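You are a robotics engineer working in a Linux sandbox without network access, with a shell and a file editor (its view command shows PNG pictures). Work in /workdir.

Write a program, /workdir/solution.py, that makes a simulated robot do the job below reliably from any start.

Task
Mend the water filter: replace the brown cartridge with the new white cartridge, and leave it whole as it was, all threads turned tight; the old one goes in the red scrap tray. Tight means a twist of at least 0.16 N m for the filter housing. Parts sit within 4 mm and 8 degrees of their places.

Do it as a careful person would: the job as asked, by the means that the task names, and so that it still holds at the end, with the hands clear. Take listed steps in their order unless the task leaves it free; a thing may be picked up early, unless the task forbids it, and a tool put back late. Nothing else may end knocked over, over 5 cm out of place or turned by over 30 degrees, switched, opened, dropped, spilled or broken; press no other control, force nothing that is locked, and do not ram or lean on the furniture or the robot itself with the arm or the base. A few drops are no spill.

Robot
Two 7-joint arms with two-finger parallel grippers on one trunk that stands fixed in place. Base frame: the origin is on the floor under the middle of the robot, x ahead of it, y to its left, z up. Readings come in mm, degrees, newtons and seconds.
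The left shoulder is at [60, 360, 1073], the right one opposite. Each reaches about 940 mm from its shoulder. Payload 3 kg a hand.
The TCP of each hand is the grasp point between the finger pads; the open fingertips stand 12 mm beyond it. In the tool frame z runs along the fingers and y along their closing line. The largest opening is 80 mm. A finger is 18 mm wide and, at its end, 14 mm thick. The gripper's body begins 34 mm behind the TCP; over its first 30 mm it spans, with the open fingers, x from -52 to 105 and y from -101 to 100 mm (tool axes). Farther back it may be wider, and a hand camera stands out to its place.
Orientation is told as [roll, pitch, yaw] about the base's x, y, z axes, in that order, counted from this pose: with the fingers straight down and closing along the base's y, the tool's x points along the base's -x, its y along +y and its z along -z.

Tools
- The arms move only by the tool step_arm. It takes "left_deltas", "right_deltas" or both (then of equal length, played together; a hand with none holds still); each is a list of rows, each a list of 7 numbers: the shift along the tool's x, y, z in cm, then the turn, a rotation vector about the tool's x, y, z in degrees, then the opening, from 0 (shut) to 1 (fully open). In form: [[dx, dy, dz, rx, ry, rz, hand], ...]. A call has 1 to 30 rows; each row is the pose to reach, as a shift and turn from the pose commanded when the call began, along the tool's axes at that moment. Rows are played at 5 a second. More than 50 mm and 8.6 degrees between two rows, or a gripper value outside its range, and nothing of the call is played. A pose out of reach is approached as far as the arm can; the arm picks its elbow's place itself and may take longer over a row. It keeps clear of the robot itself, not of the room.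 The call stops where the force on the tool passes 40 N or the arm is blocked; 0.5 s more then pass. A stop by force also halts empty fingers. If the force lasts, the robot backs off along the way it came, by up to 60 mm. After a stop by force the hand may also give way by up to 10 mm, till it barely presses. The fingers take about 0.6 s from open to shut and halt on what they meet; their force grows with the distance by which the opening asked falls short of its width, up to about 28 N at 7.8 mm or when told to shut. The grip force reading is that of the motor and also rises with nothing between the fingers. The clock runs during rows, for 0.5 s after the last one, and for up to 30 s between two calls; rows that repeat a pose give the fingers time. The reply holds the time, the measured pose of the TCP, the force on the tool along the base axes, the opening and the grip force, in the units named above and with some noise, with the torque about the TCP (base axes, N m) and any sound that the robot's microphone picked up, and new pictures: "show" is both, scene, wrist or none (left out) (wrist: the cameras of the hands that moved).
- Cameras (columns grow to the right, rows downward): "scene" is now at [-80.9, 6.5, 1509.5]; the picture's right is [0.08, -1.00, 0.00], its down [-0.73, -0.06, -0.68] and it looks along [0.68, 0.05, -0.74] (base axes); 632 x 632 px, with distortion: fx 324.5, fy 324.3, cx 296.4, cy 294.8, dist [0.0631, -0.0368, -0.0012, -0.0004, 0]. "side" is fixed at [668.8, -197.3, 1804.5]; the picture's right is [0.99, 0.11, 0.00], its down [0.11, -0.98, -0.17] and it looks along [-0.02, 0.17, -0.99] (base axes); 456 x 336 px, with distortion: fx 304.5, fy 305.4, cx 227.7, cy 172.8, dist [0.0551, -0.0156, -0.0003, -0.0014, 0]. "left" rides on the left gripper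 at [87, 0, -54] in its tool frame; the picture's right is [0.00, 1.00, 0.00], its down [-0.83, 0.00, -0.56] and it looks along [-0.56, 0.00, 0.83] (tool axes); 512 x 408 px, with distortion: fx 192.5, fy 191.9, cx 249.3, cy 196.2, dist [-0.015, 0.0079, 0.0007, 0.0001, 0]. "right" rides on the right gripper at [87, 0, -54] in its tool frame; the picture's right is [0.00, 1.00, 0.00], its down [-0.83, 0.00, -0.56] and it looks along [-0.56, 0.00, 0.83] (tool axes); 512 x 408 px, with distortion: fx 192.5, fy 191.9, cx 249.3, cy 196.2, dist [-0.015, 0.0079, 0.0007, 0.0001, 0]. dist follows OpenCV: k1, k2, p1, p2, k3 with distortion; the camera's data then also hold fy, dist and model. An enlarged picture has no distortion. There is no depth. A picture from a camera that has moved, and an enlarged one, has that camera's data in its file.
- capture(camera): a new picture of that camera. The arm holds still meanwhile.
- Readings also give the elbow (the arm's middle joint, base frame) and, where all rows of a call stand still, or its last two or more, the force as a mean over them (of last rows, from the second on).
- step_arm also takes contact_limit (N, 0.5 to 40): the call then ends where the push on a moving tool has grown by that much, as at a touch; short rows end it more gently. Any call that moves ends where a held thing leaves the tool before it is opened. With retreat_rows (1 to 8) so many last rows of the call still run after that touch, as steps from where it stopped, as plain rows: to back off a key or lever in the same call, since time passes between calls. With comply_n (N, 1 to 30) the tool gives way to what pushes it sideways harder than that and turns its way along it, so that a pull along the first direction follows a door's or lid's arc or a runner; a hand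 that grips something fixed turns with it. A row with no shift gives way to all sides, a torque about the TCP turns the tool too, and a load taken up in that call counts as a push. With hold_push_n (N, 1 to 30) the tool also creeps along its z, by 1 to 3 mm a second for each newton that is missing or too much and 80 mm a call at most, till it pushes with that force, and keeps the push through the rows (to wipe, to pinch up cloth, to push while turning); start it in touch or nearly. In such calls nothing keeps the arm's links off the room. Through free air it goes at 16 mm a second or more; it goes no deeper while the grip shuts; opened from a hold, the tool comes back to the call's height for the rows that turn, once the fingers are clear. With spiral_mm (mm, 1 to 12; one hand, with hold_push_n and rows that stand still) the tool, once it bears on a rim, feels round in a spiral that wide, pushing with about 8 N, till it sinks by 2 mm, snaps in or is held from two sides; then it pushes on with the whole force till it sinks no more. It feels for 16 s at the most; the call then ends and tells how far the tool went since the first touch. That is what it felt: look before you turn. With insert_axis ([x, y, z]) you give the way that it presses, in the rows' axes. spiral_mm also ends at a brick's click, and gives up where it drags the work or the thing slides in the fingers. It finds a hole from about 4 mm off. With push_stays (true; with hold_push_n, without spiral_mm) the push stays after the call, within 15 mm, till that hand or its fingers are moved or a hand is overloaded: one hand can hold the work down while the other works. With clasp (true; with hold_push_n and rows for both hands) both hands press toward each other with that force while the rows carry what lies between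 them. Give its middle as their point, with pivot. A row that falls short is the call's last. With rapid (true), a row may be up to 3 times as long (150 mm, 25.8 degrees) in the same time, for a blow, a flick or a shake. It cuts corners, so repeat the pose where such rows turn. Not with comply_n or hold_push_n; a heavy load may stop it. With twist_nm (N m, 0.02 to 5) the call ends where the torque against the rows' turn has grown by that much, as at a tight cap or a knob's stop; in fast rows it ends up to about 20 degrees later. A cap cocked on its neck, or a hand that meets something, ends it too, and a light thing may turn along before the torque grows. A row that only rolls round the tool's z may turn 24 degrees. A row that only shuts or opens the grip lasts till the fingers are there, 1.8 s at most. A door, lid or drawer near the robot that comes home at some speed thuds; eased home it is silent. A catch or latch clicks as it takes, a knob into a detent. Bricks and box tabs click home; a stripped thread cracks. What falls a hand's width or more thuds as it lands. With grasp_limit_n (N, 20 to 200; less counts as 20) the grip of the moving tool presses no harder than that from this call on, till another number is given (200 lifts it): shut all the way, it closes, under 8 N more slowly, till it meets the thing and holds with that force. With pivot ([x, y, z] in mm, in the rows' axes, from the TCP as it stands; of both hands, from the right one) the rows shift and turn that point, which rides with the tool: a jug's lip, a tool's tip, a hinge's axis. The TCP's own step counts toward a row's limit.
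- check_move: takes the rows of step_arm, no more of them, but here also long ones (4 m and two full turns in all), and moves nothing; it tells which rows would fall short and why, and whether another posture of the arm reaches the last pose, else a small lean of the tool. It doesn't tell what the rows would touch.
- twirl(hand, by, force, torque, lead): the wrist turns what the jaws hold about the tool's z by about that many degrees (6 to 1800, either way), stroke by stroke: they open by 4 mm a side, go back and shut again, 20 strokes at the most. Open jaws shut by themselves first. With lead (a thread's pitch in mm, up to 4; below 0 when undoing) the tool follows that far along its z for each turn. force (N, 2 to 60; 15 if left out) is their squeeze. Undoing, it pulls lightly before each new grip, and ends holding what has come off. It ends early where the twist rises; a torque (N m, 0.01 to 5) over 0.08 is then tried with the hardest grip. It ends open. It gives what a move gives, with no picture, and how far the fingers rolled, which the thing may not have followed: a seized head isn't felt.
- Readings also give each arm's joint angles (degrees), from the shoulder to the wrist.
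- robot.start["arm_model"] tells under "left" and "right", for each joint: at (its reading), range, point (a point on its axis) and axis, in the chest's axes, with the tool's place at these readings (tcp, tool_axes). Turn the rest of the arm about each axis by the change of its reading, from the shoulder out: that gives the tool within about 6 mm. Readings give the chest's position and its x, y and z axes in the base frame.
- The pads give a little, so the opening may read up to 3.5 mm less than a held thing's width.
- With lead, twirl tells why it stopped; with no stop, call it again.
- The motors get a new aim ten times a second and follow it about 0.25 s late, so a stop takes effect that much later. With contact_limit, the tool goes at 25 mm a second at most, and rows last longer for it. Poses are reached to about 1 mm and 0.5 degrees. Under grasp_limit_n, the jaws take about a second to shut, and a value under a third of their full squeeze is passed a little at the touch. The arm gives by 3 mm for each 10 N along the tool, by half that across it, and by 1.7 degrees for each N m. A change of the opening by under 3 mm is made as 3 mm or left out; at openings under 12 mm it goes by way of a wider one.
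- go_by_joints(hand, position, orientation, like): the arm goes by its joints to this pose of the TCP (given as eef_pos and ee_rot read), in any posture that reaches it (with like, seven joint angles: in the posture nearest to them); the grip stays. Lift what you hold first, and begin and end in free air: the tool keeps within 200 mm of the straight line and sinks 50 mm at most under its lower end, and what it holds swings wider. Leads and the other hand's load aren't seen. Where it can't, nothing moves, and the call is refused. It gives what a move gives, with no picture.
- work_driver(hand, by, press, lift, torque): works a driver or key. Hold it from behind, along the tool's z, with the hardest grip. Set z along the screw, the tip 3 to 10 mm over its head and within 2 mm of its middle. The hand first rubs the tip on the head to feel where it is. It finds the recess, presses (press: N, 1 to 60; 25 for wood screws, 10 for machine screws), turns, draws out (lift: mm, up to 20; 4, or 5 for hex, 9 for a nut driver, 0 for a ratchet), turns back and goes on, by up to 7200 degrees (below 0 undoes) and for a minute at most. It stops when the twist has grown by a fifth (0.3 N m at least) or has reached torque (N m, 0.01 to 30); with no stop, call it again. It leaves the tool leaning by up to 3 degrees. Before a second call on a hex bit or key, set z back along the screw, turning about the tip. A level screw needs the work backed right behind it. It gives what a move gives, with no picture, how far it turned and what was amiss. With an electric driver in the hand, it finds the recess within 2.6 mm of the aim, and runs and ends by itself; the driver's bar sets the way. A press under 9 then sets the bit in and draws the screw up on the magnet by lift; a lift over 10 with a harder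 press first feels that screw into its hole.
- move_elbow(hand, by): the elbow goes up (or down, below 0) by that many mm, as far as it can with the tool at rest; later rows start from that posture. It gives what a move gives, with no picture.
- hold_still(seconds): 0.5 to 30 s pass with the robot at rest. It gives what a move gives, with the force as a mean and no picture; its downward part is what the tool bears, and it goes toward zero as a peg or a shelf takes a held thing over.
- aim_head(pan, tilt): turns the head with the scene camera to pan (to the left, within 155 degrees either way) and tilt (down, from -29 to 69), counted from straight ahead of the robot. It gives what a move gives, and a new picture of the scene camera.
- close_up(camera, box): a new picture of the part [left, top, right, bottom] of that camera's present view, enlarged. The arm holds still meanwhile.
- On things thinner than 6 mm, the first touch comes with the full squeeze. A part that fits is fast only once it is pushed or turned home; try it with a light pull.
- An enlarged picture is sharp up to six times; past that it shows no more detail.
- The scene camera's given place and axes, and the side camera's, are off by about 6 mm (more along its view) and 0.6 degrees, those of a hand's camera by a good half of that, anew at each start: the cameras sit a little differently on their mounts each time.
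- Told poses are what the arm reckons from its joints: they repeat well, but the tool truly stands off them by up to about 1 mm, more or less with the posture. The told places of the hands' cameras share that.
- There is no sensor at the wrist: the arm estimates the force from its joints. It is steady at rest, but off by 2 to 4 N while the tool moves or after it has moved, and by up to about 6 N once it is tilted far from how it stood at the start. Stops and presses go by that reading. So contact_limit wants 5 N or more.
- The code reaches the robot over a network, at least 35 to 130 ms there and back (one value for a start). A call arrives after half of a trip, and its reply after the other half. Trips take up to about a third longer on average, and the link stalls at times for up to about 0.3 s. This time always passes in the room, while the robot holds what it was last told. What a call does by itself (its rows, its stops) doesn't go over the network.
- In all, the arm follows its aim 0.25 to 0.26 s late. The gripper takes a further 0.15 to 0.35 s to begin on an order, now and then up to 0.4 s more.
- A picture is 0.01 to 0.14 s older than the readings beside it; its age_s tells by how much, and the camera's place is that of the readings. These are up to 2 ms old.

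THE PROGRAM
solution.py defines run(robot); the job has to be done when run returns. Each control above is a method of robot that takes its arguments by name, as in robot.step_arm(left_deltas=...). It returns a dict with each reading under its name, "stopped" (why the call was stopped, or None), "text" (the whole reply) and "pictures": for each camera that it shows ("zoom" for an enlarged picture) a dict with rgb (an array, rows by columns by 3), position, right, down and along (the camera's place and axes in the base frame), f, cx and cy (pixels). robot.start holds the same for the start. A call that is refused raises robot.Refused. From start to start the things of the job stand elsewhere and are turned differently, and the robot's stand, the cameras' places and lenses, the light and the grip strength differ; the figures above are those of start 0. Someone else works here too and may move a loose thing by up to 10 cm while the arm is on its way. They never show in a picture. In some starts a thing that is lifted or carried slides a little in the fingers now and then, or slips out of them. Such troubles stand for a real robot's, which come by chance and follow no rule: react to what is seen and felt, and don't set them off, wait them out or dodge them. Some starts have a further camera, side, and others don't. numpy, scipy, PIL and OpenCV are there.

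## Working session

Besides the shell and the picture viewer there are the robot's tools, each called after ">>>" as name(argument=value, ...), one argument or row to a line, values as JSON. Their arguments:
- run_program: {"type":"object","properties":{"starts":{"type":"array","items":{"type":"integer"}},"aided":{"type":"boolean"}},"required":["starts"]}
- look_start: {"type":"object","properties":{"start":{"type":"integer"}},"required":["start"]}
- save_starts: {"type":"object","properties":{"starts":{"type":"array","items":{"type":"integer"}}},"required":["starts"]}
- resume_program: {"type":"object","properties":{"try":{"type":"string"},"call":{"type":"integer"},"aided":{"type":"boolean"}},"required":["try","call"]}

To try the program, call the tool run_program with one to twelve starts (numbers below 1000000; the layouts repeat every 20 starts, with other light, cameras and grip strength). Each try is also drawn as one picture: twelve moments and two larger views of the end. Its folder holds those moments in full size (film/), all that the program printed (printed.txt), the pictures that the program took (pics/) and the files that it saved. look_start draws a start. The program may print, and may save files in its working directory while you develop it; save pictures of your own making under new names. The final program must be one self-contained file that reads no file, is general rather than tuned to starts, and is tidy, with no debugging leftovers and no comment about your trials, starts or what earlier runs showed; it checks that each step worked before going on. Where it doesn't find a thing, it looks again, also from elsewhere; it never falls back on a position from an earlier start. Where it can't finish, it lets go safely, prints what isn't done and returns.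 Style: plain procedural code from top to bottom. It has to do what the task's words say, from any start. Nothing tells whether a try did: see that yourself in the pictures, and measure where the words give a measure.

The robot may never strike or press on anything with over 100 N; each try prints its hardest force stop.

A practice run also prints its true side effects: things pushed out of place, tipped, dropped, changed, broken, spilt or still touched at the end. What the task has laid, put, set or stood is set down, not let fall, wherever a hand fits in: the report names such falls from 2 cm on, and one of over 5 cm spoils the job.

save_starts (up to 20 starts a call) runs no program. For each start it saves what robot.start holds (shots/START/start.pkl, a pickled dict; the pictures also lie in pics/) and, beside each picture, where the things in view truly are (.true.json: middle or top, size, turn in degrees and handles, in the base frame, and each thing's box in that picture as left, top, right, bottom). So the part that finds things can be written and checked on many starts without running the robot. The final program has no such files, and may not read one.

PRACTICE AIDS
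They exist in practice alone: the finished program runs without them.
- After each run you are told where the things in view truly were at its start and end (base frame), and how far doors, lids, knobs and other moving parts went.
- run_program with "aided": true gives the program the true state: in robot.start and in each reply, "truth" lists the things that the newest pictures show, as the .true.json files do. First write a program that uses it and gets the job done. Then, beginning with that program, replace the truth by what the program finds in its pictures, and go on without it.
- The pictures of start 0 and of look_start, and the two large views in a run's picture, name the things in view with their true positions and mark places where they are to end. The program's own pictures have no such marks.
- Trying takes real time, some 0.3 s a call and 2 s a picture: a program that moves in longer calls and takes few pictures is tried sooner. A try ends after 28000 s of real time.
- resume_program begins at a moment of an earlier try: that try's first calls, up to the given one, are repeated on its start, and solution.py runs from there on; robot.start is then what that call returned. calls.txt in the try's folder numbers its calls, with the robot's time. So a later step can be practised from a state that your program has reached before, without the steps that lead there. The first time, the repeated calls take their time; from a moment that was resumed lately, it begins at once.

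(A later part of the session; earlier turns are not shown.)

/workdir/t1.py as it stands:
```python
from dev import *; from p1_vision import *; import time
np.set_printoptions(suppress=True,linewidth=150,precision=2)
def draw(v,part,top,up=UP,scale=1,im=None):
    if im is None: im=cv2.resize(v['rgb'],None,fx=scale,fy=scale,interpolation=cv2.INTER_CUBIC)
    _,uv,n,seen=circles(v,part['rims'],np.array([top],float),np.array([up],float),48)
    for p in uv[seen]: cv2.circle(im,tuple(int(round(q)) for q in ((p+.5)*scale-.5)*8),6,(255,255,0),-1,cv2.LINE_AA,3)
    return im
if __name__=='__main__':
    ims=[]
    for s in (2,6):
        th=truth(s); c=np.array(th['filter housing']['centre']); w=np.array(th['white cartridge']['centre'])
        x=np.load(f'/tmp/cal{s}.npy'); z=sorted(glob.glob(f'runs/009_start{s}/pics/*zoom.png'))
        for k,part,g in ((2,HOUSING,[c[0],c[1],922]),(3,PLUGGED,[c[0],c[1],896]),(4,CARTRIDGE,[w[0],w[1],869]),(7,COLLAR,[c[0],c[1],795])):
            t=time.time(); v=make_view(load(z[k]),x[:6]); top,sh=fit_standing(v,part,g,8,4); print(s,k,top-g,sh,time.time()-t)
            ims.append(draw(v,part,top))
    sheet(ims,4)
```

```bash
cd /workdir && cat p3_job.py && cat devwrap.py build.sh lg.sh
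```

```text
PITCH = 3.0
THREAD = 3 * 360.0
STROKE = 168.0
STROKE_YAWS = (-120.0, 48.0)
GIVE = 1.7
TIGHT = 0.16


def standing(part, top):
    return {'part': part, 'top': top, 'up': UP, 'height': top[2]}


def find_things(rig):
    """Finds the filter and the new cartridge with the head, and sets the left hand's camera right on the filter."""
    for pan, tilt in ((0, 45), (12, 52), (-12, 40)):
        note_lens(rig, 'scene', ask(rig, 'aim_head', pan=pan, tilt=tilt)['pictures']['scene'])
        view = survey(rig)
        housing, housing_score = search_standing(view, HOUSING, np.array([620, 60, SEAT + 141]), (300, 560))
        white, white_score = search_standing(view, CARTRIDGE, np.array([620, 60, TRAY_FLOOR + 115]), (300, 560))
        if housing_score > 0.24 and white_score > 0.35:
            break
        for hand, side in SIDES.items():
            reach(rig, hand, np.array([450, 300 * side, 1200]), upright(0), 30)
    else:
        raise Trouble('the filter and the new cartridge are not both to be seen')
    housing = fit_standing(view, HOUSING, housing, 4)[0]
    rig['seat'] = at_height(housing, SEAT)
    rig['tap'] = find_tap(view, rig['seat'])
    rig['things'] = {'housing': standing(HOUSING, housing), 'new cartridge': standing(CARTRIDGE, white)}
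    rest(rig, 'right')
    calibrate(rig, 'left', 'housing')
    top = rig['things']['housing']['top']
    rig['mount']['scene'][:3] += (top - housing) @ view['axes']
    rig['things']['new cartridge']['top'] += at_height(top - housing, 0)
    rig['seat'], rig['shut height'] = at_height(top, SEAT), top[2]


def turn_housing(rig, by, step, **options):
    """Turns the held housing, inward for by > 0, along its thread. Gives how far the hand went and why it stopped."""
    before = tool_pose(rig, 'left')[1]
    angles = np.linspace(0, by, int(np.ceil(abs(by) / step)) + 1)[1:]
    still = [0] * 3 if 'hold_push_n' in options else []
    stopped = play(rig, 'left', [(0, 0, PITCH * a / 360, 0, 0, a) for a in [*still, *angles]], **options)
    return Rotation.from_matrix(before.T @ tool_pose(rig, 'left')[1]).as_rotvec(degrees=True)[2], stopped


def grip_housing_again(rig, out, yaw):
    """Opens, rolls back to yaw and grips the housing, which is undone by the angle out."""
    if rig['held']['left']:
        let_go(rig, 'left')
    back = rig['now']['left_ee_rot'][2] - yaw
    if abs(back) > 1:
        play(rig, 'left', [(0, 0, 0, 0, 0, a) for a in np.linspace(0, back, int(np.ceil(abs(back) / 23.9)) + 1)[1:]])
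    top = at_height(rig['seat'], rig['shut height'] + PITCH * np.clip(out, 0, THREAD) / 360)
    reach(rig, 'left', top - HOUSING['depth'] * UP, upright(yaw), 0.6)
    grip(rig, 'left', 'housing', HOUSING, top)


def base_turn(rig):
    """By how many degrees the filter's base has turned to the left since the start."""
    tap = find_tap(look(rig, 'scene', rig['seat'], 180), rig['seat'])
    return np.degrees(np.arctan2(np.cross(rig['tap'], tap)[2], rig['tap'] @ tap))


def break_loose(rig):
    """Undoes the tight part of the thread slowly, pressing down so that the base stays put."""
    for push in (15, 28):
        went, _ = turn_housing(rig, -48, 2, hold_push_n=push)
        if not 10 < base_turn(rig) < 55:
            return -went
        turn_housing(rig, base_turn(rig), 3)
        grip_housing_again(rig, 0, STROKE_YAWS[0])
    raise Trouble('the base turns with the housing')


def unscrew(rig):
    """Turns the housing on the filter until a light pull lifts it, and draws it off over the cartridge."""
    top, yaw = locate(rig, 'left', 'housing', STROKE_YAWS[0])
    rig['seat'] = at_height(top, SEAT)
    out = (top[2] - rig['shut height']) * 360 / PITCH
    pick(rig, 'left', 'housing', HOUSING, top, yaw)
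    if out < 180:
        out = break_loose(rig)
    for stroke in range(12):
        if out > THREAD + 30 or stroke == 0 and out > THREAD - 180:
            place, axes = tool_pose(rig, 'left')
            if not move(rig, 'left', place + 12 * UP, axes, step=1.2, contact_limit=7):
                return lift(rig, 'left', SEAT + 115 + 19 + 22)
        grip_housing_again(rig, out, STROKE_YAWS[0])
        out -= turn_housing(rig, -STROKE, 24)[0]
    raise Trouble('the housing does not come off')


def free_spot(rig):
    """A spot of bare table beside the filter, where the housing can stand with room for the hand."""
    view, seat, white = survey(rig), rig['seat'], rig['things']['new cartridge']
    top, score = search_standing(view, white['part'], white['top'], (130, 130))
    if score > 0.35:
        white['top'] = top
    points, room, from_sides = bare_table(view, (seat + white['top']) / 2)
    beside = points[:, 1] - seat[1] - 40 - np.clip(points[:, 0] - seat[0], 0, 90)
    margin = np.min([room - 44, from_sides - 125, beside, apart(points, seat) - 135, apart(points, white['top']) - 130,
                     spare_reach('left', points + 310 * UP) - 10], axis=0)
    best = (np.minimum(margin, 22) - 0.04 * apart(points, tool_pose(rig, 'left')[0])).argmax()
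    if room[best] < 36:
        raise Trouble('there is no room for the housing')
    return points[best]


def open_filter(rig):
    """Takes the housing off and stands it on the table."""
    rig['things'].setdefault('old cartridge', standing(PLUGGED, rig['seat'] + 115 * UP))
    if not rig['held']['left']:
        unscrew(rig)
    for _ in range(3):
        spot = free_spot(rig)
        there = apart(spot, tool_pose(rig, 'left')[0]) < 30
        yaw = free_yaw(rig, spot + 117 * UP)
        go_over(rig, 'left', *standing_pose(rig, 'left', spot + (60 if there else 150) * UP, yaw))
        if there:
            break
    measure_hold(rig, 'left')
    set_down(rig, 'left', spot, yaw, TABLE + 10, 3)
    locate(rig, 'left', 'housing', yaw)


def move_stopper(rig):
    """Moves the stopper from the old cartridge into the new one."""
    if not rig['held']['left']:
        top, yaw = locate(rig, 'left', 'old cartridge', over=HOVER + 15)
        rig['seat'] = at_height(top, SEAT)
        pick(rig, 'left', 'stopper', STOPPER, top + 18.6 * UP, yaw)
        rig['things']['old cartridge']['part'] = CARTRIDGE
        lift(rig, 'left', top[2] + 24)
    top, yaw = locate(rig, 'left', 'new cartridge', over=58)
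    measure_hold(rig, 'left')
    set_down(rig, 'left', top - 12 * UP, yaw, top[2], 2.5)
    del rig['things']['stopper']
    rig['things']['new cartridge']['part'] = PLUGGED
    locate(rig, 'left', 'new cartridge', yaw, HOVER + 15)


def red_tray(rig, hand):
    """The middle of the red tray and its long side, by the head's camera or else by a hand's."""
    found = find_red_tray(look_wide(rig, hand)) or find_red_tray(survey(rig))
    if found is None:
        raise Trouble('the red tray is not to be seen')
    return found


def scrap_old(rig):
    """Stands the old cartridge in the red tray."""
    if not rig['held']['right']:
        rest(rig, 'left')
        if 'right' not in rig['calibrated']:
            calibrate(rig, 'right', 'old cartridge')
        top, yaw = locate(rig, 'right', 'old cartridge')
        pick(rig, 'right', 'old cartridge', CARTRIDGE, top, yaw)
        lift(rig, 'right', SEAT + 120)
    for _ in range(3):
        middle, _ = red_tray(rig, 'right')
        if apart(middle, tool_pose(rig, 'right')[0]) < 12:
            break
        go_over(rig, 'right', *standing_pose(rig, 'right', middle + 60 * UP, 0))
    measure_hold(rig, 'right')
    set_down(rig, 'right', middle, 0, TRAY_FLOOR + 30, 3)
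    locate(rig, 'right', 'old cartridge', 0)
    rest(rig, 'right')


def over_collar(rig, height):
    """Brings the load's foot to this height over the filter's collar, and measures the collar there."""
    for _ in range(4):
        guess = rig['seat']
        go_over(rig, 'left', *standing_pose(rig, 'left', at_height(guess, height), 0))
        seat, share = fit_standing(look(rig, 'left', guess, 55), COLLAR, guess, 10)
        rig['seat'] = seat if share > 0.4 else look_round(rig, 'left', COLLAR, guess)
        if share > 0.4 and apart(seat, guess) < 6:
            return measure_hold(rig, 'left')
    raise Trouble('the collar does not show clearly')


def seat_new(rig):
    """Sets the new cartridge, with the stopper, on the spigot."""
    if not rig['held']['left']:
        top, yaw = locate(rig, 'left', 'new cartridge', over=HOVER + 15)
        pick(rig, 'left', 'new cartridge', PLUGGED, top, yaw)
        lift(rig, 'left', SEAT + 52)
    over_collar(rig, SEAT + 52)
    set_down(rig, 'left', rig['seat'], 0, SEAT + 27, 3)
    top, _ = locate(rig, 'left', 'new cartridge', 0, HOVER + 15)
    if np.linalg.norm(top - rig['seat'] - 115 * UP) > 4:
        raise Trouble('the new cartridge is not on its seat')


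def put_housing_on(rig):
    """Sets the housing over the new cartridge, down on its thread."""
    if not rig['held']['left']:
        top, yaw = locate(rig, 'left', 'housing')
        pick(rig, 'left', 'housing', HOUSING, top, yaw)
        lift(rig, 'left', TABLE + 60)
    over_collar(rig, SEAT + 115 + 19 + 22)
    set_down(rig, 'left', rig['seat'] + 9 * UP, 0, SEAT + 134, 2.5)


def screw_on(rig):
    """Turns the housing in, fast at first and then a little at a time, until the wrist gives to its twist."""
    top, yaw = locate(rig, 'left', 'housing', STROKE_YAWS[1])
    rig['seat'] = at_height(top, SEAT)
    out = (top[2] - rig['shut height']) * 360 / PITCH
    out = THREAD if out > THREAD - 150 else out - 100
    pick(rig, 'left', 'housing', HOUSING, top, yaw)
    twists = []
    for _ in range(10):
        left, stopped, lag = STROKE, None, 0.0
        if out > 75:
            went, stopped = turn_housing(rig, min(STROKE, out - 72), 24, twist_nm=0.4)
            left, out = left - went, out - went
        for _ in range(int(left / 3)):
            went, _ = turn_housing(rig, 3, 3)
            lag, out = lag + 3 - went, out - went
            twists.append(lag / GIVE)
            if twists[-1] > 0.48 or sum(twist > 0.22 for twist in twists[-12:]) >= 10:
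                print('The housing is tight, at a twist of about %.2f N m.' % max(twists[-3:]))
                let_go(rig, 'left')
                top, _ = locate(rig, 'left', 'housing', rig['now']['left_ee_rot'][2])
                if top[2] > rig['shut height'] + 1.5:
                    raise Trouble('the housing binds before it is down')
                return
        grip_housing_again(rig, out, STROKE_YAWS[1])
    raise Trouble('the housing does not get tight')


def clear_hands(rig):
    rest(rig, 'left')


STEPS = [('find the filter and the new cartridge', find_things), ('take the housing off', open_filter),
         ('move the stopper to the new cartridge', move_stopper), ('put the old cartridge in the red tray', scrap_old),
         ('set the new cartridge on the filter', seat_new), ('put the housing back', put_housing_on),
         ('screw the housing tight', screw_on), ('take the hands clear', clear_hands)]


def run(robot):
    rig = {'robot': robot, 'now': dict(robot.start), 'lens': {}, 'calibrated': set(), 'things': {},
           'mount': {camera: np.zeros(6) for camera in ('scene', 'left', 'right')},
           'opening': {hand: OPEN for hand in SIDES}, 'held': {hand: None for hand in SIDES}}
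    for hand in SIDES:
        note_lens(rig, hand, robot.start['pictures'][hand])
    for index, (what, step) in enumerate(STEPS):
        for _ in range(2):
            try:
                step(rig)
                break
            except (Trouble, robot.Refused) as trouble:
                print('Could not %s: %s.' % (what, trouble))
        else:
            print('Not done: %s.' % '; '.join(what for what, _ in STEPS[index:]))
            return
    print('The filter is mended.')


# ---------------------------------------------------------------- dev only
import time as _time, pickle as _pickle
np.set_printoptions(suppress=True, linewidth=200, precision=1)
_T, _LAST, _N = {}, {}, [0]
_NAMES = {'housing': 'filter housing', 'stopper': 'cartridge stopper', 'old cartridge': 'brown cartridge', 'new cartridge': 'white cartridge'}
_LOG = open('log.txt', 'w')
_print = print
def print(*a):
    _print(*a); _log('>>', *a)
def _log(*a):
    _print('[%d]' % _N[0], *a, file=_LOG, flush=True)
_ask = ask
def ask(rig, control, **kw):
    _N[0] += 1
    if _N[0] > 1100: raise RuntimeError('watchdog')
    r = _ask(rig, control, **kw)
    if r.get('stopped'): _log('  stop', r['time'], r['stopped'][:80])
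    snd = [l for l in r['text'].split('\n') if 'sound' in l]
    if snd: _log('  sound', r['time'], snd)
    if r.get('pictures') and r.get('truth'):
        held = [_NAMES[h['name']] for h in rig['held'].values() if h]
        for t in r['truth']:
            if 'centre' not in t: continue
            n, c = t['name'], np.array(t['centre']); _T[n] = t
            if n in held or n == 'cartridge stopper' and 'white cartridge' in held: _LAST.pop(n, None); continue
            if n in _LAST and np.linalg.norm(c - _LAST[n]) > (10 if n == 'filter housing' else 3): _log('  MOVED', rig['now']['time'], n, _LAST[n], c, 'tilt', t['tilt'], 'yaw', t['yaw'])
            _LAST[n] = c
    return r
def _wrap(name, after):
    f = globals()[name]
    def g(*a, **k):
        r = f(*a, **k); after(r, *a, **k); return r
    globals()[name] = g
def _pname(p): return [k for k in ('HOUSING', 'CARTRIDGE', 'PLUGGED', 'STOPPER', 'COLLAR') if globals()[k] is p][0]
def _near(top):
    c = [np.array(t['centre']) for n, t in _T.items() if n in _NAMES.values()]
    return (top - min(c, key=lambda q: apart(q, top)))[:2] if c else ''
_quiet = [0]
def _a(r, view, part, guess, reach, rise=0):
    if not _quiet[0]: _log('  stand', _pname(part), r[0], 'd', r[0] - guess, 'share %.2f score %.2f' % (r[1], pose_scores(view, part, r[0][None], UP[None], 1)[0]), 'err', _near(r[0]))
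_wrap('fit_standing', _a)
_fm = fit_mount
def fit_mount(*a):
    _quiet[0] = 1; r = _fm(*a); _quiet[0] = 0; _log('  mount', r[0], r[1], '%.2f' % r[2], 'err', _near(r[1])); return r
_wrap('search_standing', lambda r, view, part, *a: _log('  search', _pname(part), r[0], '%.2f' % r[1]))
def _a(r, view, part, top, up, place, y):
    z = -UP; axes = np.column_stack([np.cross(y, z), y, z])
    _log('  hold', _pname(part), 'top', (r[0] - place) @ axes, 'tilt', np.degrees((r[1] @ axes)[:2]), 'share %.2f' % r[2], 'midz %.1f' % (r[0] - r[1] * part['length'] / 2)[2], 'true', [(t['centre'], t['tilt']) for n, t in _T.items() if n in _NAMES.values() and apart(np.array(t['centre']), place) < 20 and abs(t['centre'][2] - (r[0] - r[1] * part['length'] / 2)[2]) < 20][:1])
_wrap('fit_held', _a)
_wrap('base_turn', lambda r, rig: _log('  base turn %.0f' % r, _T.get('water filter base', {}).get('yaw')))
_wrap('free_spot', lambda r, rig: _log('  spot', r))
_wrap('red_tray', lambda r, *a: _log('  red', r[0], _T.get('red scrap tray', {}).get('centre')))
_wrap('grip', lambda r, rig, hand, name, *a: _log('  grip', name, rig['now']['time'], rig['now'][hand + '_finger_gap'], rig['now'][hand + '_eef_pos'], rig['now'][hand + '_contact_force']))
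_lg = let_go
def let_go(rig, hand, lost=False):
    n = rig['now']; h = rig['held'][hand]; p, a = tool_pose(rig, hand)
    if 'stroke' not in _state: _log('  let go', h['name'], n['time'], 'foot', p + a @ (h['top'] - h['part']['length'] * h['up']), n[hand + '_contact_force'], 'LOST' if lost else '')
    _state.discard('stroke')
    return _lg(rig, hand, lost)
_state = set()
def _a(r, rig, by, step, **k):
    _state.add('stroke'); _log('  turn %.0f went %.1f Tz %.2f' % (by, r[0], rig['now']['left_torque'][2]), rig['now']['left_contact_force'])
_wrap('turn_housing', _a)
def _step(what, f):
    def g(rig):
        _log('==', what, rig['now']['time'], 'wall %.0f' % (_time.time() - _t0))
        _pickle.dump(({k: v for k, v in rig.items() if k not in ('robot', 'now')}, what), open('rig_%03d.pkl' % _N[0], 'wb'))
        return f(rig)
    return g
STEPS = [(w, _step(w, f)) for w, f in STEPS]
_t0 = _time.time()
#!/bin/bash
cd /workdir
if [ "$1" = dev ]; then cat p1_vision.py p2_motion.py p3_job.py devwrap.py $2 > solution.py; else cat p1_vision.py p2_motion.py p3_job.py > solution.py; fi
python -c "import solution" && rm -f log.txt
#!/bin/bash
# short digest of a run's log
for d in "$@"; do echo "#### $d"; grep -E ">>|MOVED|LOST|sound|left the tool|mount" $d/log.txt | cut -c1-170
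echo -n "  min shares: "; for p in HOUSING CARTRIDGE PLUGGED COLLAR; do echo -n "$p $(grep "stand $p" $d/log.txt | grep -o 'share [0-9.]*' | cut -d' ' -f2 | sort | head -1) "; done; echo
echo -n "  holds: "; grep " hold " $d/log.txt | sed -E 's/.*hold (...).* top \[ *[-0-9.]+ +([-0-9.]+) +([-0-9.]+) *\] tilt \[ *([-0-9.]+).*share ([0-9.]+).*/\1 \3 t\4 s\5;/' | tr '\n' ' '; echo
echo -n "  lag/Tz: "; grep "turn 3 went" $d/log.txt | awk '{l+=3-$5; printf "%.1f/%s ",l,$7}' | tr ' ' '\n' | tail -14 | tr '\n' ' '; echo " n=$(grep -c 'turn 3 went' $d/log.txt)"; done
```

View /workdir/start0/pics/000_scene.png

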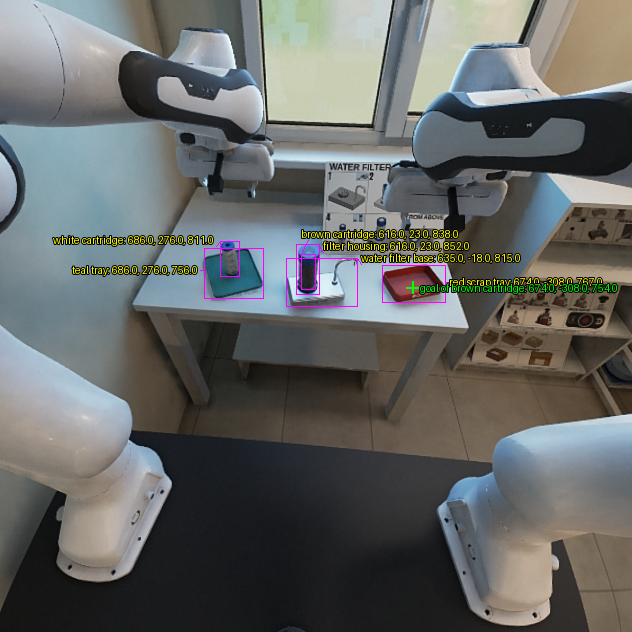

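```bash
cd /workdir && cat dev.py t7.py t9.py t10.py mont.py; ls runs; ls runs/013_start1; ls runs/013_start1/pics | head -80
```

```text
import json, glob, pickle, numpy as np, cv2
from PIL import Image
def load(path):
    path=path.replace('.png','').replace('.json','')
    d=json.load(open(path+'.json'))
    for k in ('position','right','down','along','dist'):
        if k in d: d[k]=np.array(d[k],float)
    d['rgb']=np.array(Image.open(path+'.png').convert('RGB'))
    return d
def truth(s):
    th={}
    for f in glob.glob(f'shots/{s}/pics/*.true.json'):
        for t in json.load(open(f))['things']: th[t['name']]=t
    return th
def start(s): return pickle.load(open(f'shots/{s}/start.pkl','rb'))
def sheet(ims,n,path='/tmp/m.png',size=None):
    ims=[cv2.resize(i,size,interpolation=cv2.INTER_AREA) if size else i for i in ims]
    h=max(i.shape[0] for i in ims); w=max(i.shape[1] for i in ims)
    W=np.zeros((h*((len(ims)+n-1)//n),w*min(n,len(ims)),3),np.uint8)
    for k,i in enumerate(ims):
        if i.ndim==2: i=np.dstack([i]*3)
        W[k//n*h:k//n*h+i.shape[0],k%n*w:k%n*w+i.shape[1]]=i
    Image.fromarray(W).save(path)
from t1 import *
import sys,re
def mounts(run):
    f=sorted(glob.glob(run+'/rig_*.pkl'))[-1]; return pickle.load(open(f,'rb'))[0]
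def toolpose(rig,hand,pic):
    L=rig['lens'][hand]; v=make_view(pic); axes=v['axes']@L['axes'].T; return v['eye']-axes@L['eye'],axes
PARTS=dict(HOUSING=HOUSING,CARTRIDGE=CARTRIDGE,PLUGGED=PLUGGED,STOPPER=STOPPER,COLLAR=COLLAR)
def picmap(run):
    calls=[int(l.split()[0]) for l in open(run+'/calls.txt') if l.split()[-1] in ('close_up','capture','aim_head')]
    files=[f for f in sorted(glob.glob(run+'/pics/*.png'),key=lambda f:int(f.split('/')[-1].split('_')[0])) if '/000_' not in f]
    return dict(zip(calls,files))
def holds(run):
    pm=picmap(run)
    rig=mounts(run)
    for l in open(run+'/log.txt'):
        m=re.match(r'\[(\d+)\]\s+hold (\w+)',l)
        if m:
            n=int(m[1]); part=PARTS[m[2]]; hand='right' if m[2]=='CARTRIDGE' else 'left'
            pic=load(pm[n]); place,axes=toolpose(rig,hand,pic)
            yield n,m[2],part,make_view(pic,rig['mount'][hand]),place,axes
if __name__=='__main__':
    ims=[]
    for n,name,part,v,place,axes in holds(sys.argv[1]):
        top,up,sh=fit_held(v,part,place+part['depth']*UP,UP,place,axes[:,1])
        print(n,name,(top-place)@axes,np.degrees(up@axes)[:2],'%.2f'%sh)
        if n in map(int,sys.argv[2:]): ims.append(draw(v,part,top,up,scale=1.3))
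    sheet(ims,3)
from t7 import *
ims=[]
for run,n in (('runs/013_start10',179),('runs/013_start11',None),('runs/013_start7',None)):
    rig=mounts(run); pm=picmap(run)
    for l in [l for l in open(run+'/log.txt') if 'stand COLLAR' in l][:2]:
        n=int(l[1:l.index(']')]); v=make_view(load(pm[n]),rig['mount']['left']); top=np.array(re.search(r'COLLAR \[(.*?)\]',l)[1].split(),float)
        print(l[:130]); u=np.int32(pixels(v,top)*2); ims.append(draw(v,COLLAR,top,scale=2)[max(u[1]-260,0):u[1]+160,u[0]-250:u[0]+250])
run='runs/013_start8'; pm=picmap(run)
for n in (131,132):
    v=make_view(load(pm[n])); im=v['rgb'].copy(); red=((v['tint'][..., 0] > 0.35) & (v['logs'][..., 0] > 3.2)); 
    im[(cv2.morphologyEx(red.astype(np.uint8),cv2.MORPH_GRADIENT,np.ones((2,2)))>0)]=(0,255,0); ims.append(im[:420,-500:])
sheet(ims,4)
from t7 import *
# colour statistics by true geometry
for s in (0,1,4,7,8,10,11):
    run=glob.glob(f'runs/01[23]_start{s}')[0]; rig=mounts(run); pm=picmap(run); th=truth(s)
    c=np.array(th['filter scrap']['top']); R=turned([0,0,th['filter scrap']['yaw']])
    n=[k for k,f in pm.items() if f.endswith('right.png')]
    if not n: n=[130]
    v=make_view(load(pm[n[-1]]),rig['mount']['right' if 'right' in pm[n[-1]] else 'scene'])
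    P=c+grid(span(65,5),span(40,5),[0])@R.T; t=lookup(v['tint'],pixels(v,P)); lg=lookup(v['logs'],pixels(v,P))
    out='red R %s B %s logR %s'%(np.percentile(t[:,0],[25,50,90]),np.percentile(t[:,2],[10,50,75]),np.percentile(lg[:,0],[25,50]))
    for k,name,part,v,place,axes in holds(run):
        white=np.percentile(v['logs'][...,1],85)
        if name in('CARTRIDGE','PLUGGED') and name not in out:
            _,uv,_,seen=circles(v,[(20,-h,0,1) for h in range(20,90,4)],(place+part['depth']*UP)[None],UP[None],36); t=lookup(v['tint'],uv[seen]); g=lookup(v['logs'],uv[seen])[:,1]-white
            out+=' | %s R %s B %s G %s'%(name,np.percentile(t[:,0],[50,95]),np.percentile(t[:,2],[50]),np.percentile(g,[50]))
    for l in [l for l in open(run+'/log.txt') if 'stand COLLAR' in l][:1]:
        n=int(l[1:l.index(']')]); v=make_view(load(pm[n]),rig['mount']['left']); top=np.array(re.search(r'COLLAR \[(.*?)\]',l)[1].split(),float)
        _,uv,_,seen=circles(v,[(28.2,2.6,0,1),(31,0,0,1),(27.3,9.5,0,1)],top[None],UP[None],36); g=lookup(v['logs'],uv)[0,...,1]-np.percentile(v['logs'][...,1],85)
        out+=' | collar %s'%np.array([np.median(a[b]) for a,b in zip(g,seen[0])])
    print(s,out)
import sys
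from PIL import Image, ImageDraw
fs=sys.argv[2:]; n=int(sys.argv[1])
ims=[Image.open(f).convert('RGB') for f in fs]
w=max(i.width for i in ims); h=max(i.height for i in ims)
W=Image.new('RGB',(w*min(n,len(ims)),h*((len(ims)+n-1)//n)))
for k,i in enumerate(ims):
    ImageDraw.Draw(i).text((3,3),fs[k].split('/')[-1],fill=(255,255,0))
    W.paste(i,((k%n)*w,(k//n)*h))
W.save('/tmp/m.png')
002_start0
003_start0
004_start0
005_start0
006_start0
007_start0
008_start0
009_start1
009_start2
009_start3
009_start4
009_start5
009_start6
010_start1
010_start4
010_start6
011_start20
011_start21
011_start22
011_start23
011_start24
011_start25
011_start26
011_start27
011_start28
011_start29
012_start0
013_start1
013_start10
013_start11
013_start4
013_start7
013_start8
calls.txt
film
film.png
log.txt
pics
printed.txt
rig_000.pkl
rig_011.pkl
rig_080.pkl
rig_103.pkl
rig_127.pkl
rig_144.pkl
rig_156.pkl
solution.py
000_left.json
000_left.png
000_right.json
000_right.png
000_scene.json
000_scene.png
000_side.json
000_side.png
001_scene.json
001_scene.png
002_zoom.json
002_zoom.png
006_zoom.json
006_zoom.png
008_zoom.json
008_zoom.png
011_zoom.json
011_zoom.png
013_zoom.json
013_zoom.png
016_zoom.json
016_zoom.png
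027_zoom.json
027_zoom.png
083_zoom.json
083_zoom.png
084_zoom.json
084_zoom.png
088_zoom.json
088_zoom.png
090_zoom.json
090_zoom.png
098_zoom.json
098_zoom.png
102_zoom.json
102_zoom.png
111_zoom.json
111_zoom.png
114_zoom.json
114_zoom.png
115_zoom.json
115_zoom.png
124_zoom.json
124_zoom.png
128_zoom.json
128_zoom.png
130_zoom.json
130_zoom.png
132_zoom.json
132_zoom.png
135_zoom.json
135_zoom.png
137_zoom.json
137_zoom.png
139_zoom.json
139_zoom.png
151_zoom.json
151_zoom.png
152_right.json
152_right.png
153_right.json
153_right.png
154_zoom.json
154_zoom.png
157_right.json
157_right.png
158_zoom.json
158_zoom.png
159_zoom.json
159_zoom.png
169_zoom.json
169_zoom.png
173_zoom.json
173_zoom.png
187_zoom.json
187_zoom.png
```

```bash
cd /workdir && cat runs/013_start1/log.txt | cut -c1-220 | tail -50; cat t1.py
```

```text
[42]   grip housing 62.7 54.9 [732.2, 15.0, 901.2] [1.9, -0.3, -1.1]
[43]   turn -168 went -168.3 Tz -0.08 [-1.5, 2.1, -0.1]
[47]   grip housing 71.2 56.0 [732.3, 15.0, 902.9] [1.2, 0.3, 0.0]
[48]   turn -168 went -168.1 Tz -0.07 [1.5, -1.2, -2.1]
[53]   grip housing 82.0 55.3 [732.6, 15.3, 903.9] [1.3, 1.5, -0.6]
[54]   turn -168 went -168.0 Tz -0.18 [3.2, -2.8, -0.6]
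[58]   grip housing 91.4 56.0 [732.5, 15.5, 905.0] [0.2, -1.0, -1.2]
[59]   turn -168 went -168.4 Tz -0.04 [-0.6, -2.5, -0.4]
[63]   grip housing 99.8 55.3 [732.4, 15.2, 905.8] [1.7, -0.6, -2.8]
[64]   turn -168 went -168.4 Tz 0.02 [1.8, 0.8, 1.1]
[67]   hold HOUSING top [ -0.4  -0.1 -23.9] tilt [-0.5 -0.1] share 0.65 midz 1006.5 true [([732.0, 16.0, 1008.0], 0)]
[68]   search CARTRIDGE [750.7 228.6 869. ] 0.58
[68]   spot [618. 104. 750.]
[71]   search CARTRIDGE [750.7 228.6 869. ] 0.60
[71]   spot [622. 108. 750.]
[73]   hold HOUSING top [  0.    0.3 -24.1] tilt [ 0.3 -0.1] share 0.69 midz 880.6 true [([622.0, 109.0, 882.0], 1)]
[76]   stop 117.8 stopped in row 8 (left hand): the force on the tool changed by as much as was as
[80]   stand HOUSING [622.2 107.5 890.1] d [ 0.2 -0.4  0.3] share 0.82 score 0.48 err [0.2 0.5]
[80] == move the stopper to the new cartridge 121.3 wall 187
[83]   stand PLUGGED [730.5  14.6 897.2] d [-1.5 -0.7  1.2] share 0.67 score 0.44 err [-1.5 -0.4]
[89]   grip stopper 131.7 16.8 [730.4, 14.1, 914.3] [1.0, 1.8, -1.3]
[91]   hold STOPPER top [-0.   0.2 -0.1] tilt [6.8 0.1] share 0.70 midz 935.8 true [([732.0, 15.0, 936.0], 0)]
[94]   stand CARTRIDGE [753.7 230.2 868.6] d [ 2.9  1.6 -0.4] share 0.87 score 0.82 err [-0.3  1.2]
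[95]   hold STOPPER top [-0.   0.3  0.6] tilt [-0.   0.1] share 0.96 midz 911.9 true [([752.0, 228.0, 912.0], 0)]
[99]   stop 142.0 stopped in row 7 (left hand): the force on the tool changed by as much as was as
[99]   let go stopper 142.0 foot [753.5 229.7 856. ] [-0.5, 0.7, 0.4] 
[103]   stand PLUGGED [752.7 230.2 870.7] d [-0.9 -0.   2.2] share 0.68 score 0.52 err [-1.3  1.2]
[103] == put the old cartridge in the red tray 145.4 wall 218
[106]   stand CARTRIDGE [739.2  12.8 889.3] d [ 8.7 -1.8 -8. ] share 0.78 score 0.72 err [ 7.2 -2.2]
[108]   stand CARTRIDGE [739.5  12.7 889.4] d [ 0.3 -0.1  0.1] share 0.83 score 0.69 err [ 7.5 -2.3]
[114]   mount [ 2.  -2.9 -9.6  0.1 -0.1 -0.1] [731.4  14.6 895.9] 0.28 err [-0.6 -0.4]
[116]   stand CARTRIDGE [731.5  14.7 896. ] d [0.  0.1 0.1] share 0.81 score 0.61 err [-0.5 -0.3]
[124]   grip old cartridge 176.5 41.6 [731.2, 15.0, 871.3] [-0.7, -1.3, 2.2]
[126]   hold CARTRIDGE top [  0.   -0.5 -24.1] tilt [ 0.2 -0.3] share 0.90 midz 957.7 true [([731.0, 14.0, 958.0], 0)]
[127]   red [1040.4  130.3  754. ] [724.0, -345.0, 767.0]
[127] >> Could not put the old cartridge in the red tray: the right hand does not reach.
[127] == put the old cartridge in the red tray 178.8 wall 252
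[129]   red [ 723.7 -343.2  754. ] [724.0, -345.0, 767.0]
[133]   red [ 722.7 -343.9  754. ] [724.0, -345.0, 767.0]
[134]   hold CARTRIDGE top [ -0.1  -0.6 -23.9] tilt [-0.1 -0.3] share 0.80 midz 871.7 true [([724.0, -344.0, 872.0], 0)]
[139]   stop 192.4 stopped in row 9 (right hand): the force on the tool changed by as much as was a
[139]   let go old cartridge 192.4 foot [ 723.6 -344.1  753.3] [-1.8, -0.5, 2.3] 
[143]   stand CARTRIDGE [ 724.3 -344.3  868.7] d [ 1.1 -0.4  0.5] share 0.87 score 0.87 err [ 0.3 -0.3]
[144] == set the new cartridge on the filter 199.9 wall 278
[146]   stand PLUGGED [752.8 230.3 870.3] d [ 0.   0.1 -0.4] share 0.68 score 0.54 err [-1.2  1.3]
[154]   grip new cartridge 213.1 41.3 [753.1, 231.5, 859.6] [1.3, 0.2, -1.1]
[155]   stop 214.4 stopped in row 4 (left hand): the held thing left the tool; the commanded pose i
[155]   let go new cartridge 214.4 foot [752.5 230.6 804.6] [2.7, 0.1, 0.0] LOST
[156] >> Could not set the new cartridge on the filter: the new cartridge slipped out.
[156] == set the new cartridge on the filter 216.0 wall 292
from dev import *; from p1_vision import *; import time
np.set_printoptions(suppress=True,linewidth=150,precision=2)
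def draw(v,part,top,up=UP,scale=1,im=None):
    if im is None: im=cv2.resize(v['rgb'],None,fx=scale,fy=scale,interpolation=cv2.INTER_CUBIC)
    _,uv,n,seen=circles(v,part['rims'],np.array([top],float),np.array([up],float),48)
    for p in uv[seen]: cv2.circle(im,tuple(int(round(q)) for q in ((p+.5)*scale-.5)*8),6,(255,255,0),-1,cv2.LINE_AA,3)
    return im
if __name__=='__main__':
    ims=[]
    for s in (2,6):
        th=truth(s); c=np.array(th['filter housing']['centre']); w=np.array(th['white cartridge']['centre'])
        x=np.load(f'/tmp/cal{s}.npy'); z=sorted(glob.glob(f'runs/009_start{s}/pics/*zoom.png'))
        for k,part,g in ((2,HOUSING,[c[0],c[1],922]),(3,PLUGGED,[c[0],c[1],896]),(4,CARTRIDGE,[w[0],w[1],869]),(7,COLLAR,[c[0],c[1],795])):
            t=time.time(); v=make_view(load(z[k]),x[:6]); top,sh=fit_standing(v,part,g,8,4); print(s,k,top-g,sh,time.time()-t)
            ims.append(draw(v,part,top))
    sheet(ims,4)
```

View /workdir/runs/013_start1/pics/002_zoom.png

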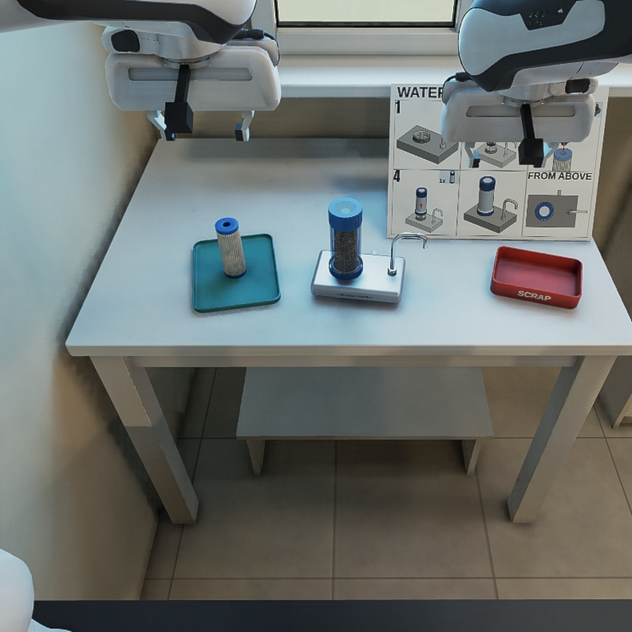

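```bash
cd /workdir && for d in runs/012_start0 runs/013_start{4,7,11}; do echo $d; grep -E "turn 3 went|grip housing|turn [0-9]{2,3} " $d/log.txt | tail -45 | awk '/grip/{l=0; printf "|G| "; next} /turn 3 /{l+=3-$5; printf "%.1f/%s ",l,$7; next} {printf "F(%s,%s) ",$3,$5}'; echo; done; grep -n "twist\|thread" runs/013_start11/printed.txt | head; tail -5 runs/013_start11/calls.txt
```

```text
runs/012_start0
|G| |G| |G| |G| |G| |G| |G| |G| F(168,168.0) |G| F(168,168.3) |G| F(168,168.1) |G| F(168,168.2) |G| F(168,168.0) |G| F(167,167.5) |G| 0.2/0.07 0.1/-0.03 0.3/0.22 0.2/0.15 -0.1/0.12 0.1/0.18 0.2/0.26 0.1/0.10 -0.1/0.27 0.1/0.10 0.1/0.22 -0.1/0.17 0.1/0.04 0.2/0.18 0.1/0.14 0.0/0.20 0.3/0.23 0.1/0.12 0.5/0.25 0.4/0.38 0.3/0.24 0.6/0.34 0.5/0.57 0.7/0.43 1.4/0.89 
runs/013_start4
|G| |G| |G| |G| |G| |G| |G| F(168,168.0) |G| F(168,168.3) |G| F(168,168.0) |G| F(168,168.2) |G| F(168,168.2) |G| F(167,167.7) |G| 0.0/0.03 0.0/0.06 0.2/0.06 0.0/0.02 -0.1/0.00 0.0/0.04 0.0/0.01 0.0/-0.09 -0.2/-0.06 -0.3/0.02 0.1/-0.02 0.1/-0.06 -0.0/-0.04 -0.1/-0.06 -0.3/-0.05 -0.3/0.01 -0.0/0.01 0.1/0.03 0.3/0.05 0.1/0.04 0.4/0.13 0.3/0.16 0.3/0.24 0.4/0.23 0.5/0.27 1.0/0.55 
runs/013_start7
|G| F(168,168.3) |G| F(168,168.6) |G| F(168,168.4) |G| F(168,168.0) |G| F(168,168.0) |G| F(167,166.7) |G| 0.1/-0.08 0.0/-0.09 0.1/-0.09 0.0/-0.04 0.1/0.00 0.0/-0.08 0.1/-0.06 0.1/-0.09 0.0/0.01 0.1/0.00 -0.1/0.05 -0.1/0.07 -0.1/0.02 0.0/0.01 -0.1/-0.03 -0.2/-0.03 -0.1/-0.03 0.2/0.06 0.1/0.17 0.2/0.24 0.4/0.25 0.4/0.25 0.4/0.31 0.3/0.21 0.5/0.48 0.7/0.47 0.5/0.56 0.5/0.41 0.3/0.25 0.7/0.35 0.6/0.41 0.6/0.36 
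runs/013_start11
|G| |G| |G| |G| |G| |G| |G| F(168,168.4) |G| F(168,168.4) |G| F(168,167.7) |G| F(168,168.0) |G| F(168,168.3) |G| F(167,167.7) |G| -0.2/-0.05 -0.3/-0.15 -0.1/-0.19 -0.2/-0.12 -0.2/-0.13 -0.1/-0.06 -0.2/0.03 -0.1/-0.01 0.2/-0.06 -0.0/-0.05 -0.2/-0.16 -0.1/-0.10 -0.0/-0.10 -0.1/-0.07 -0.3/-0.01 -0.1/0.03 0.1/0.06 0.2/0.05 0.1/0.07 0.3/0.17 0.3/0.19 0.5/0.20 0.2/0.21 0.2/0.23 0.5/0.30 1.0/0.57 
1:The housing is tight, at a twist of about 0.59 N m.
255 334.7 s step_arm
256 335.9 s step_arm
257 336.6 s step_arm
258 336.7 s close_up
259 340.4 s step_arm
```

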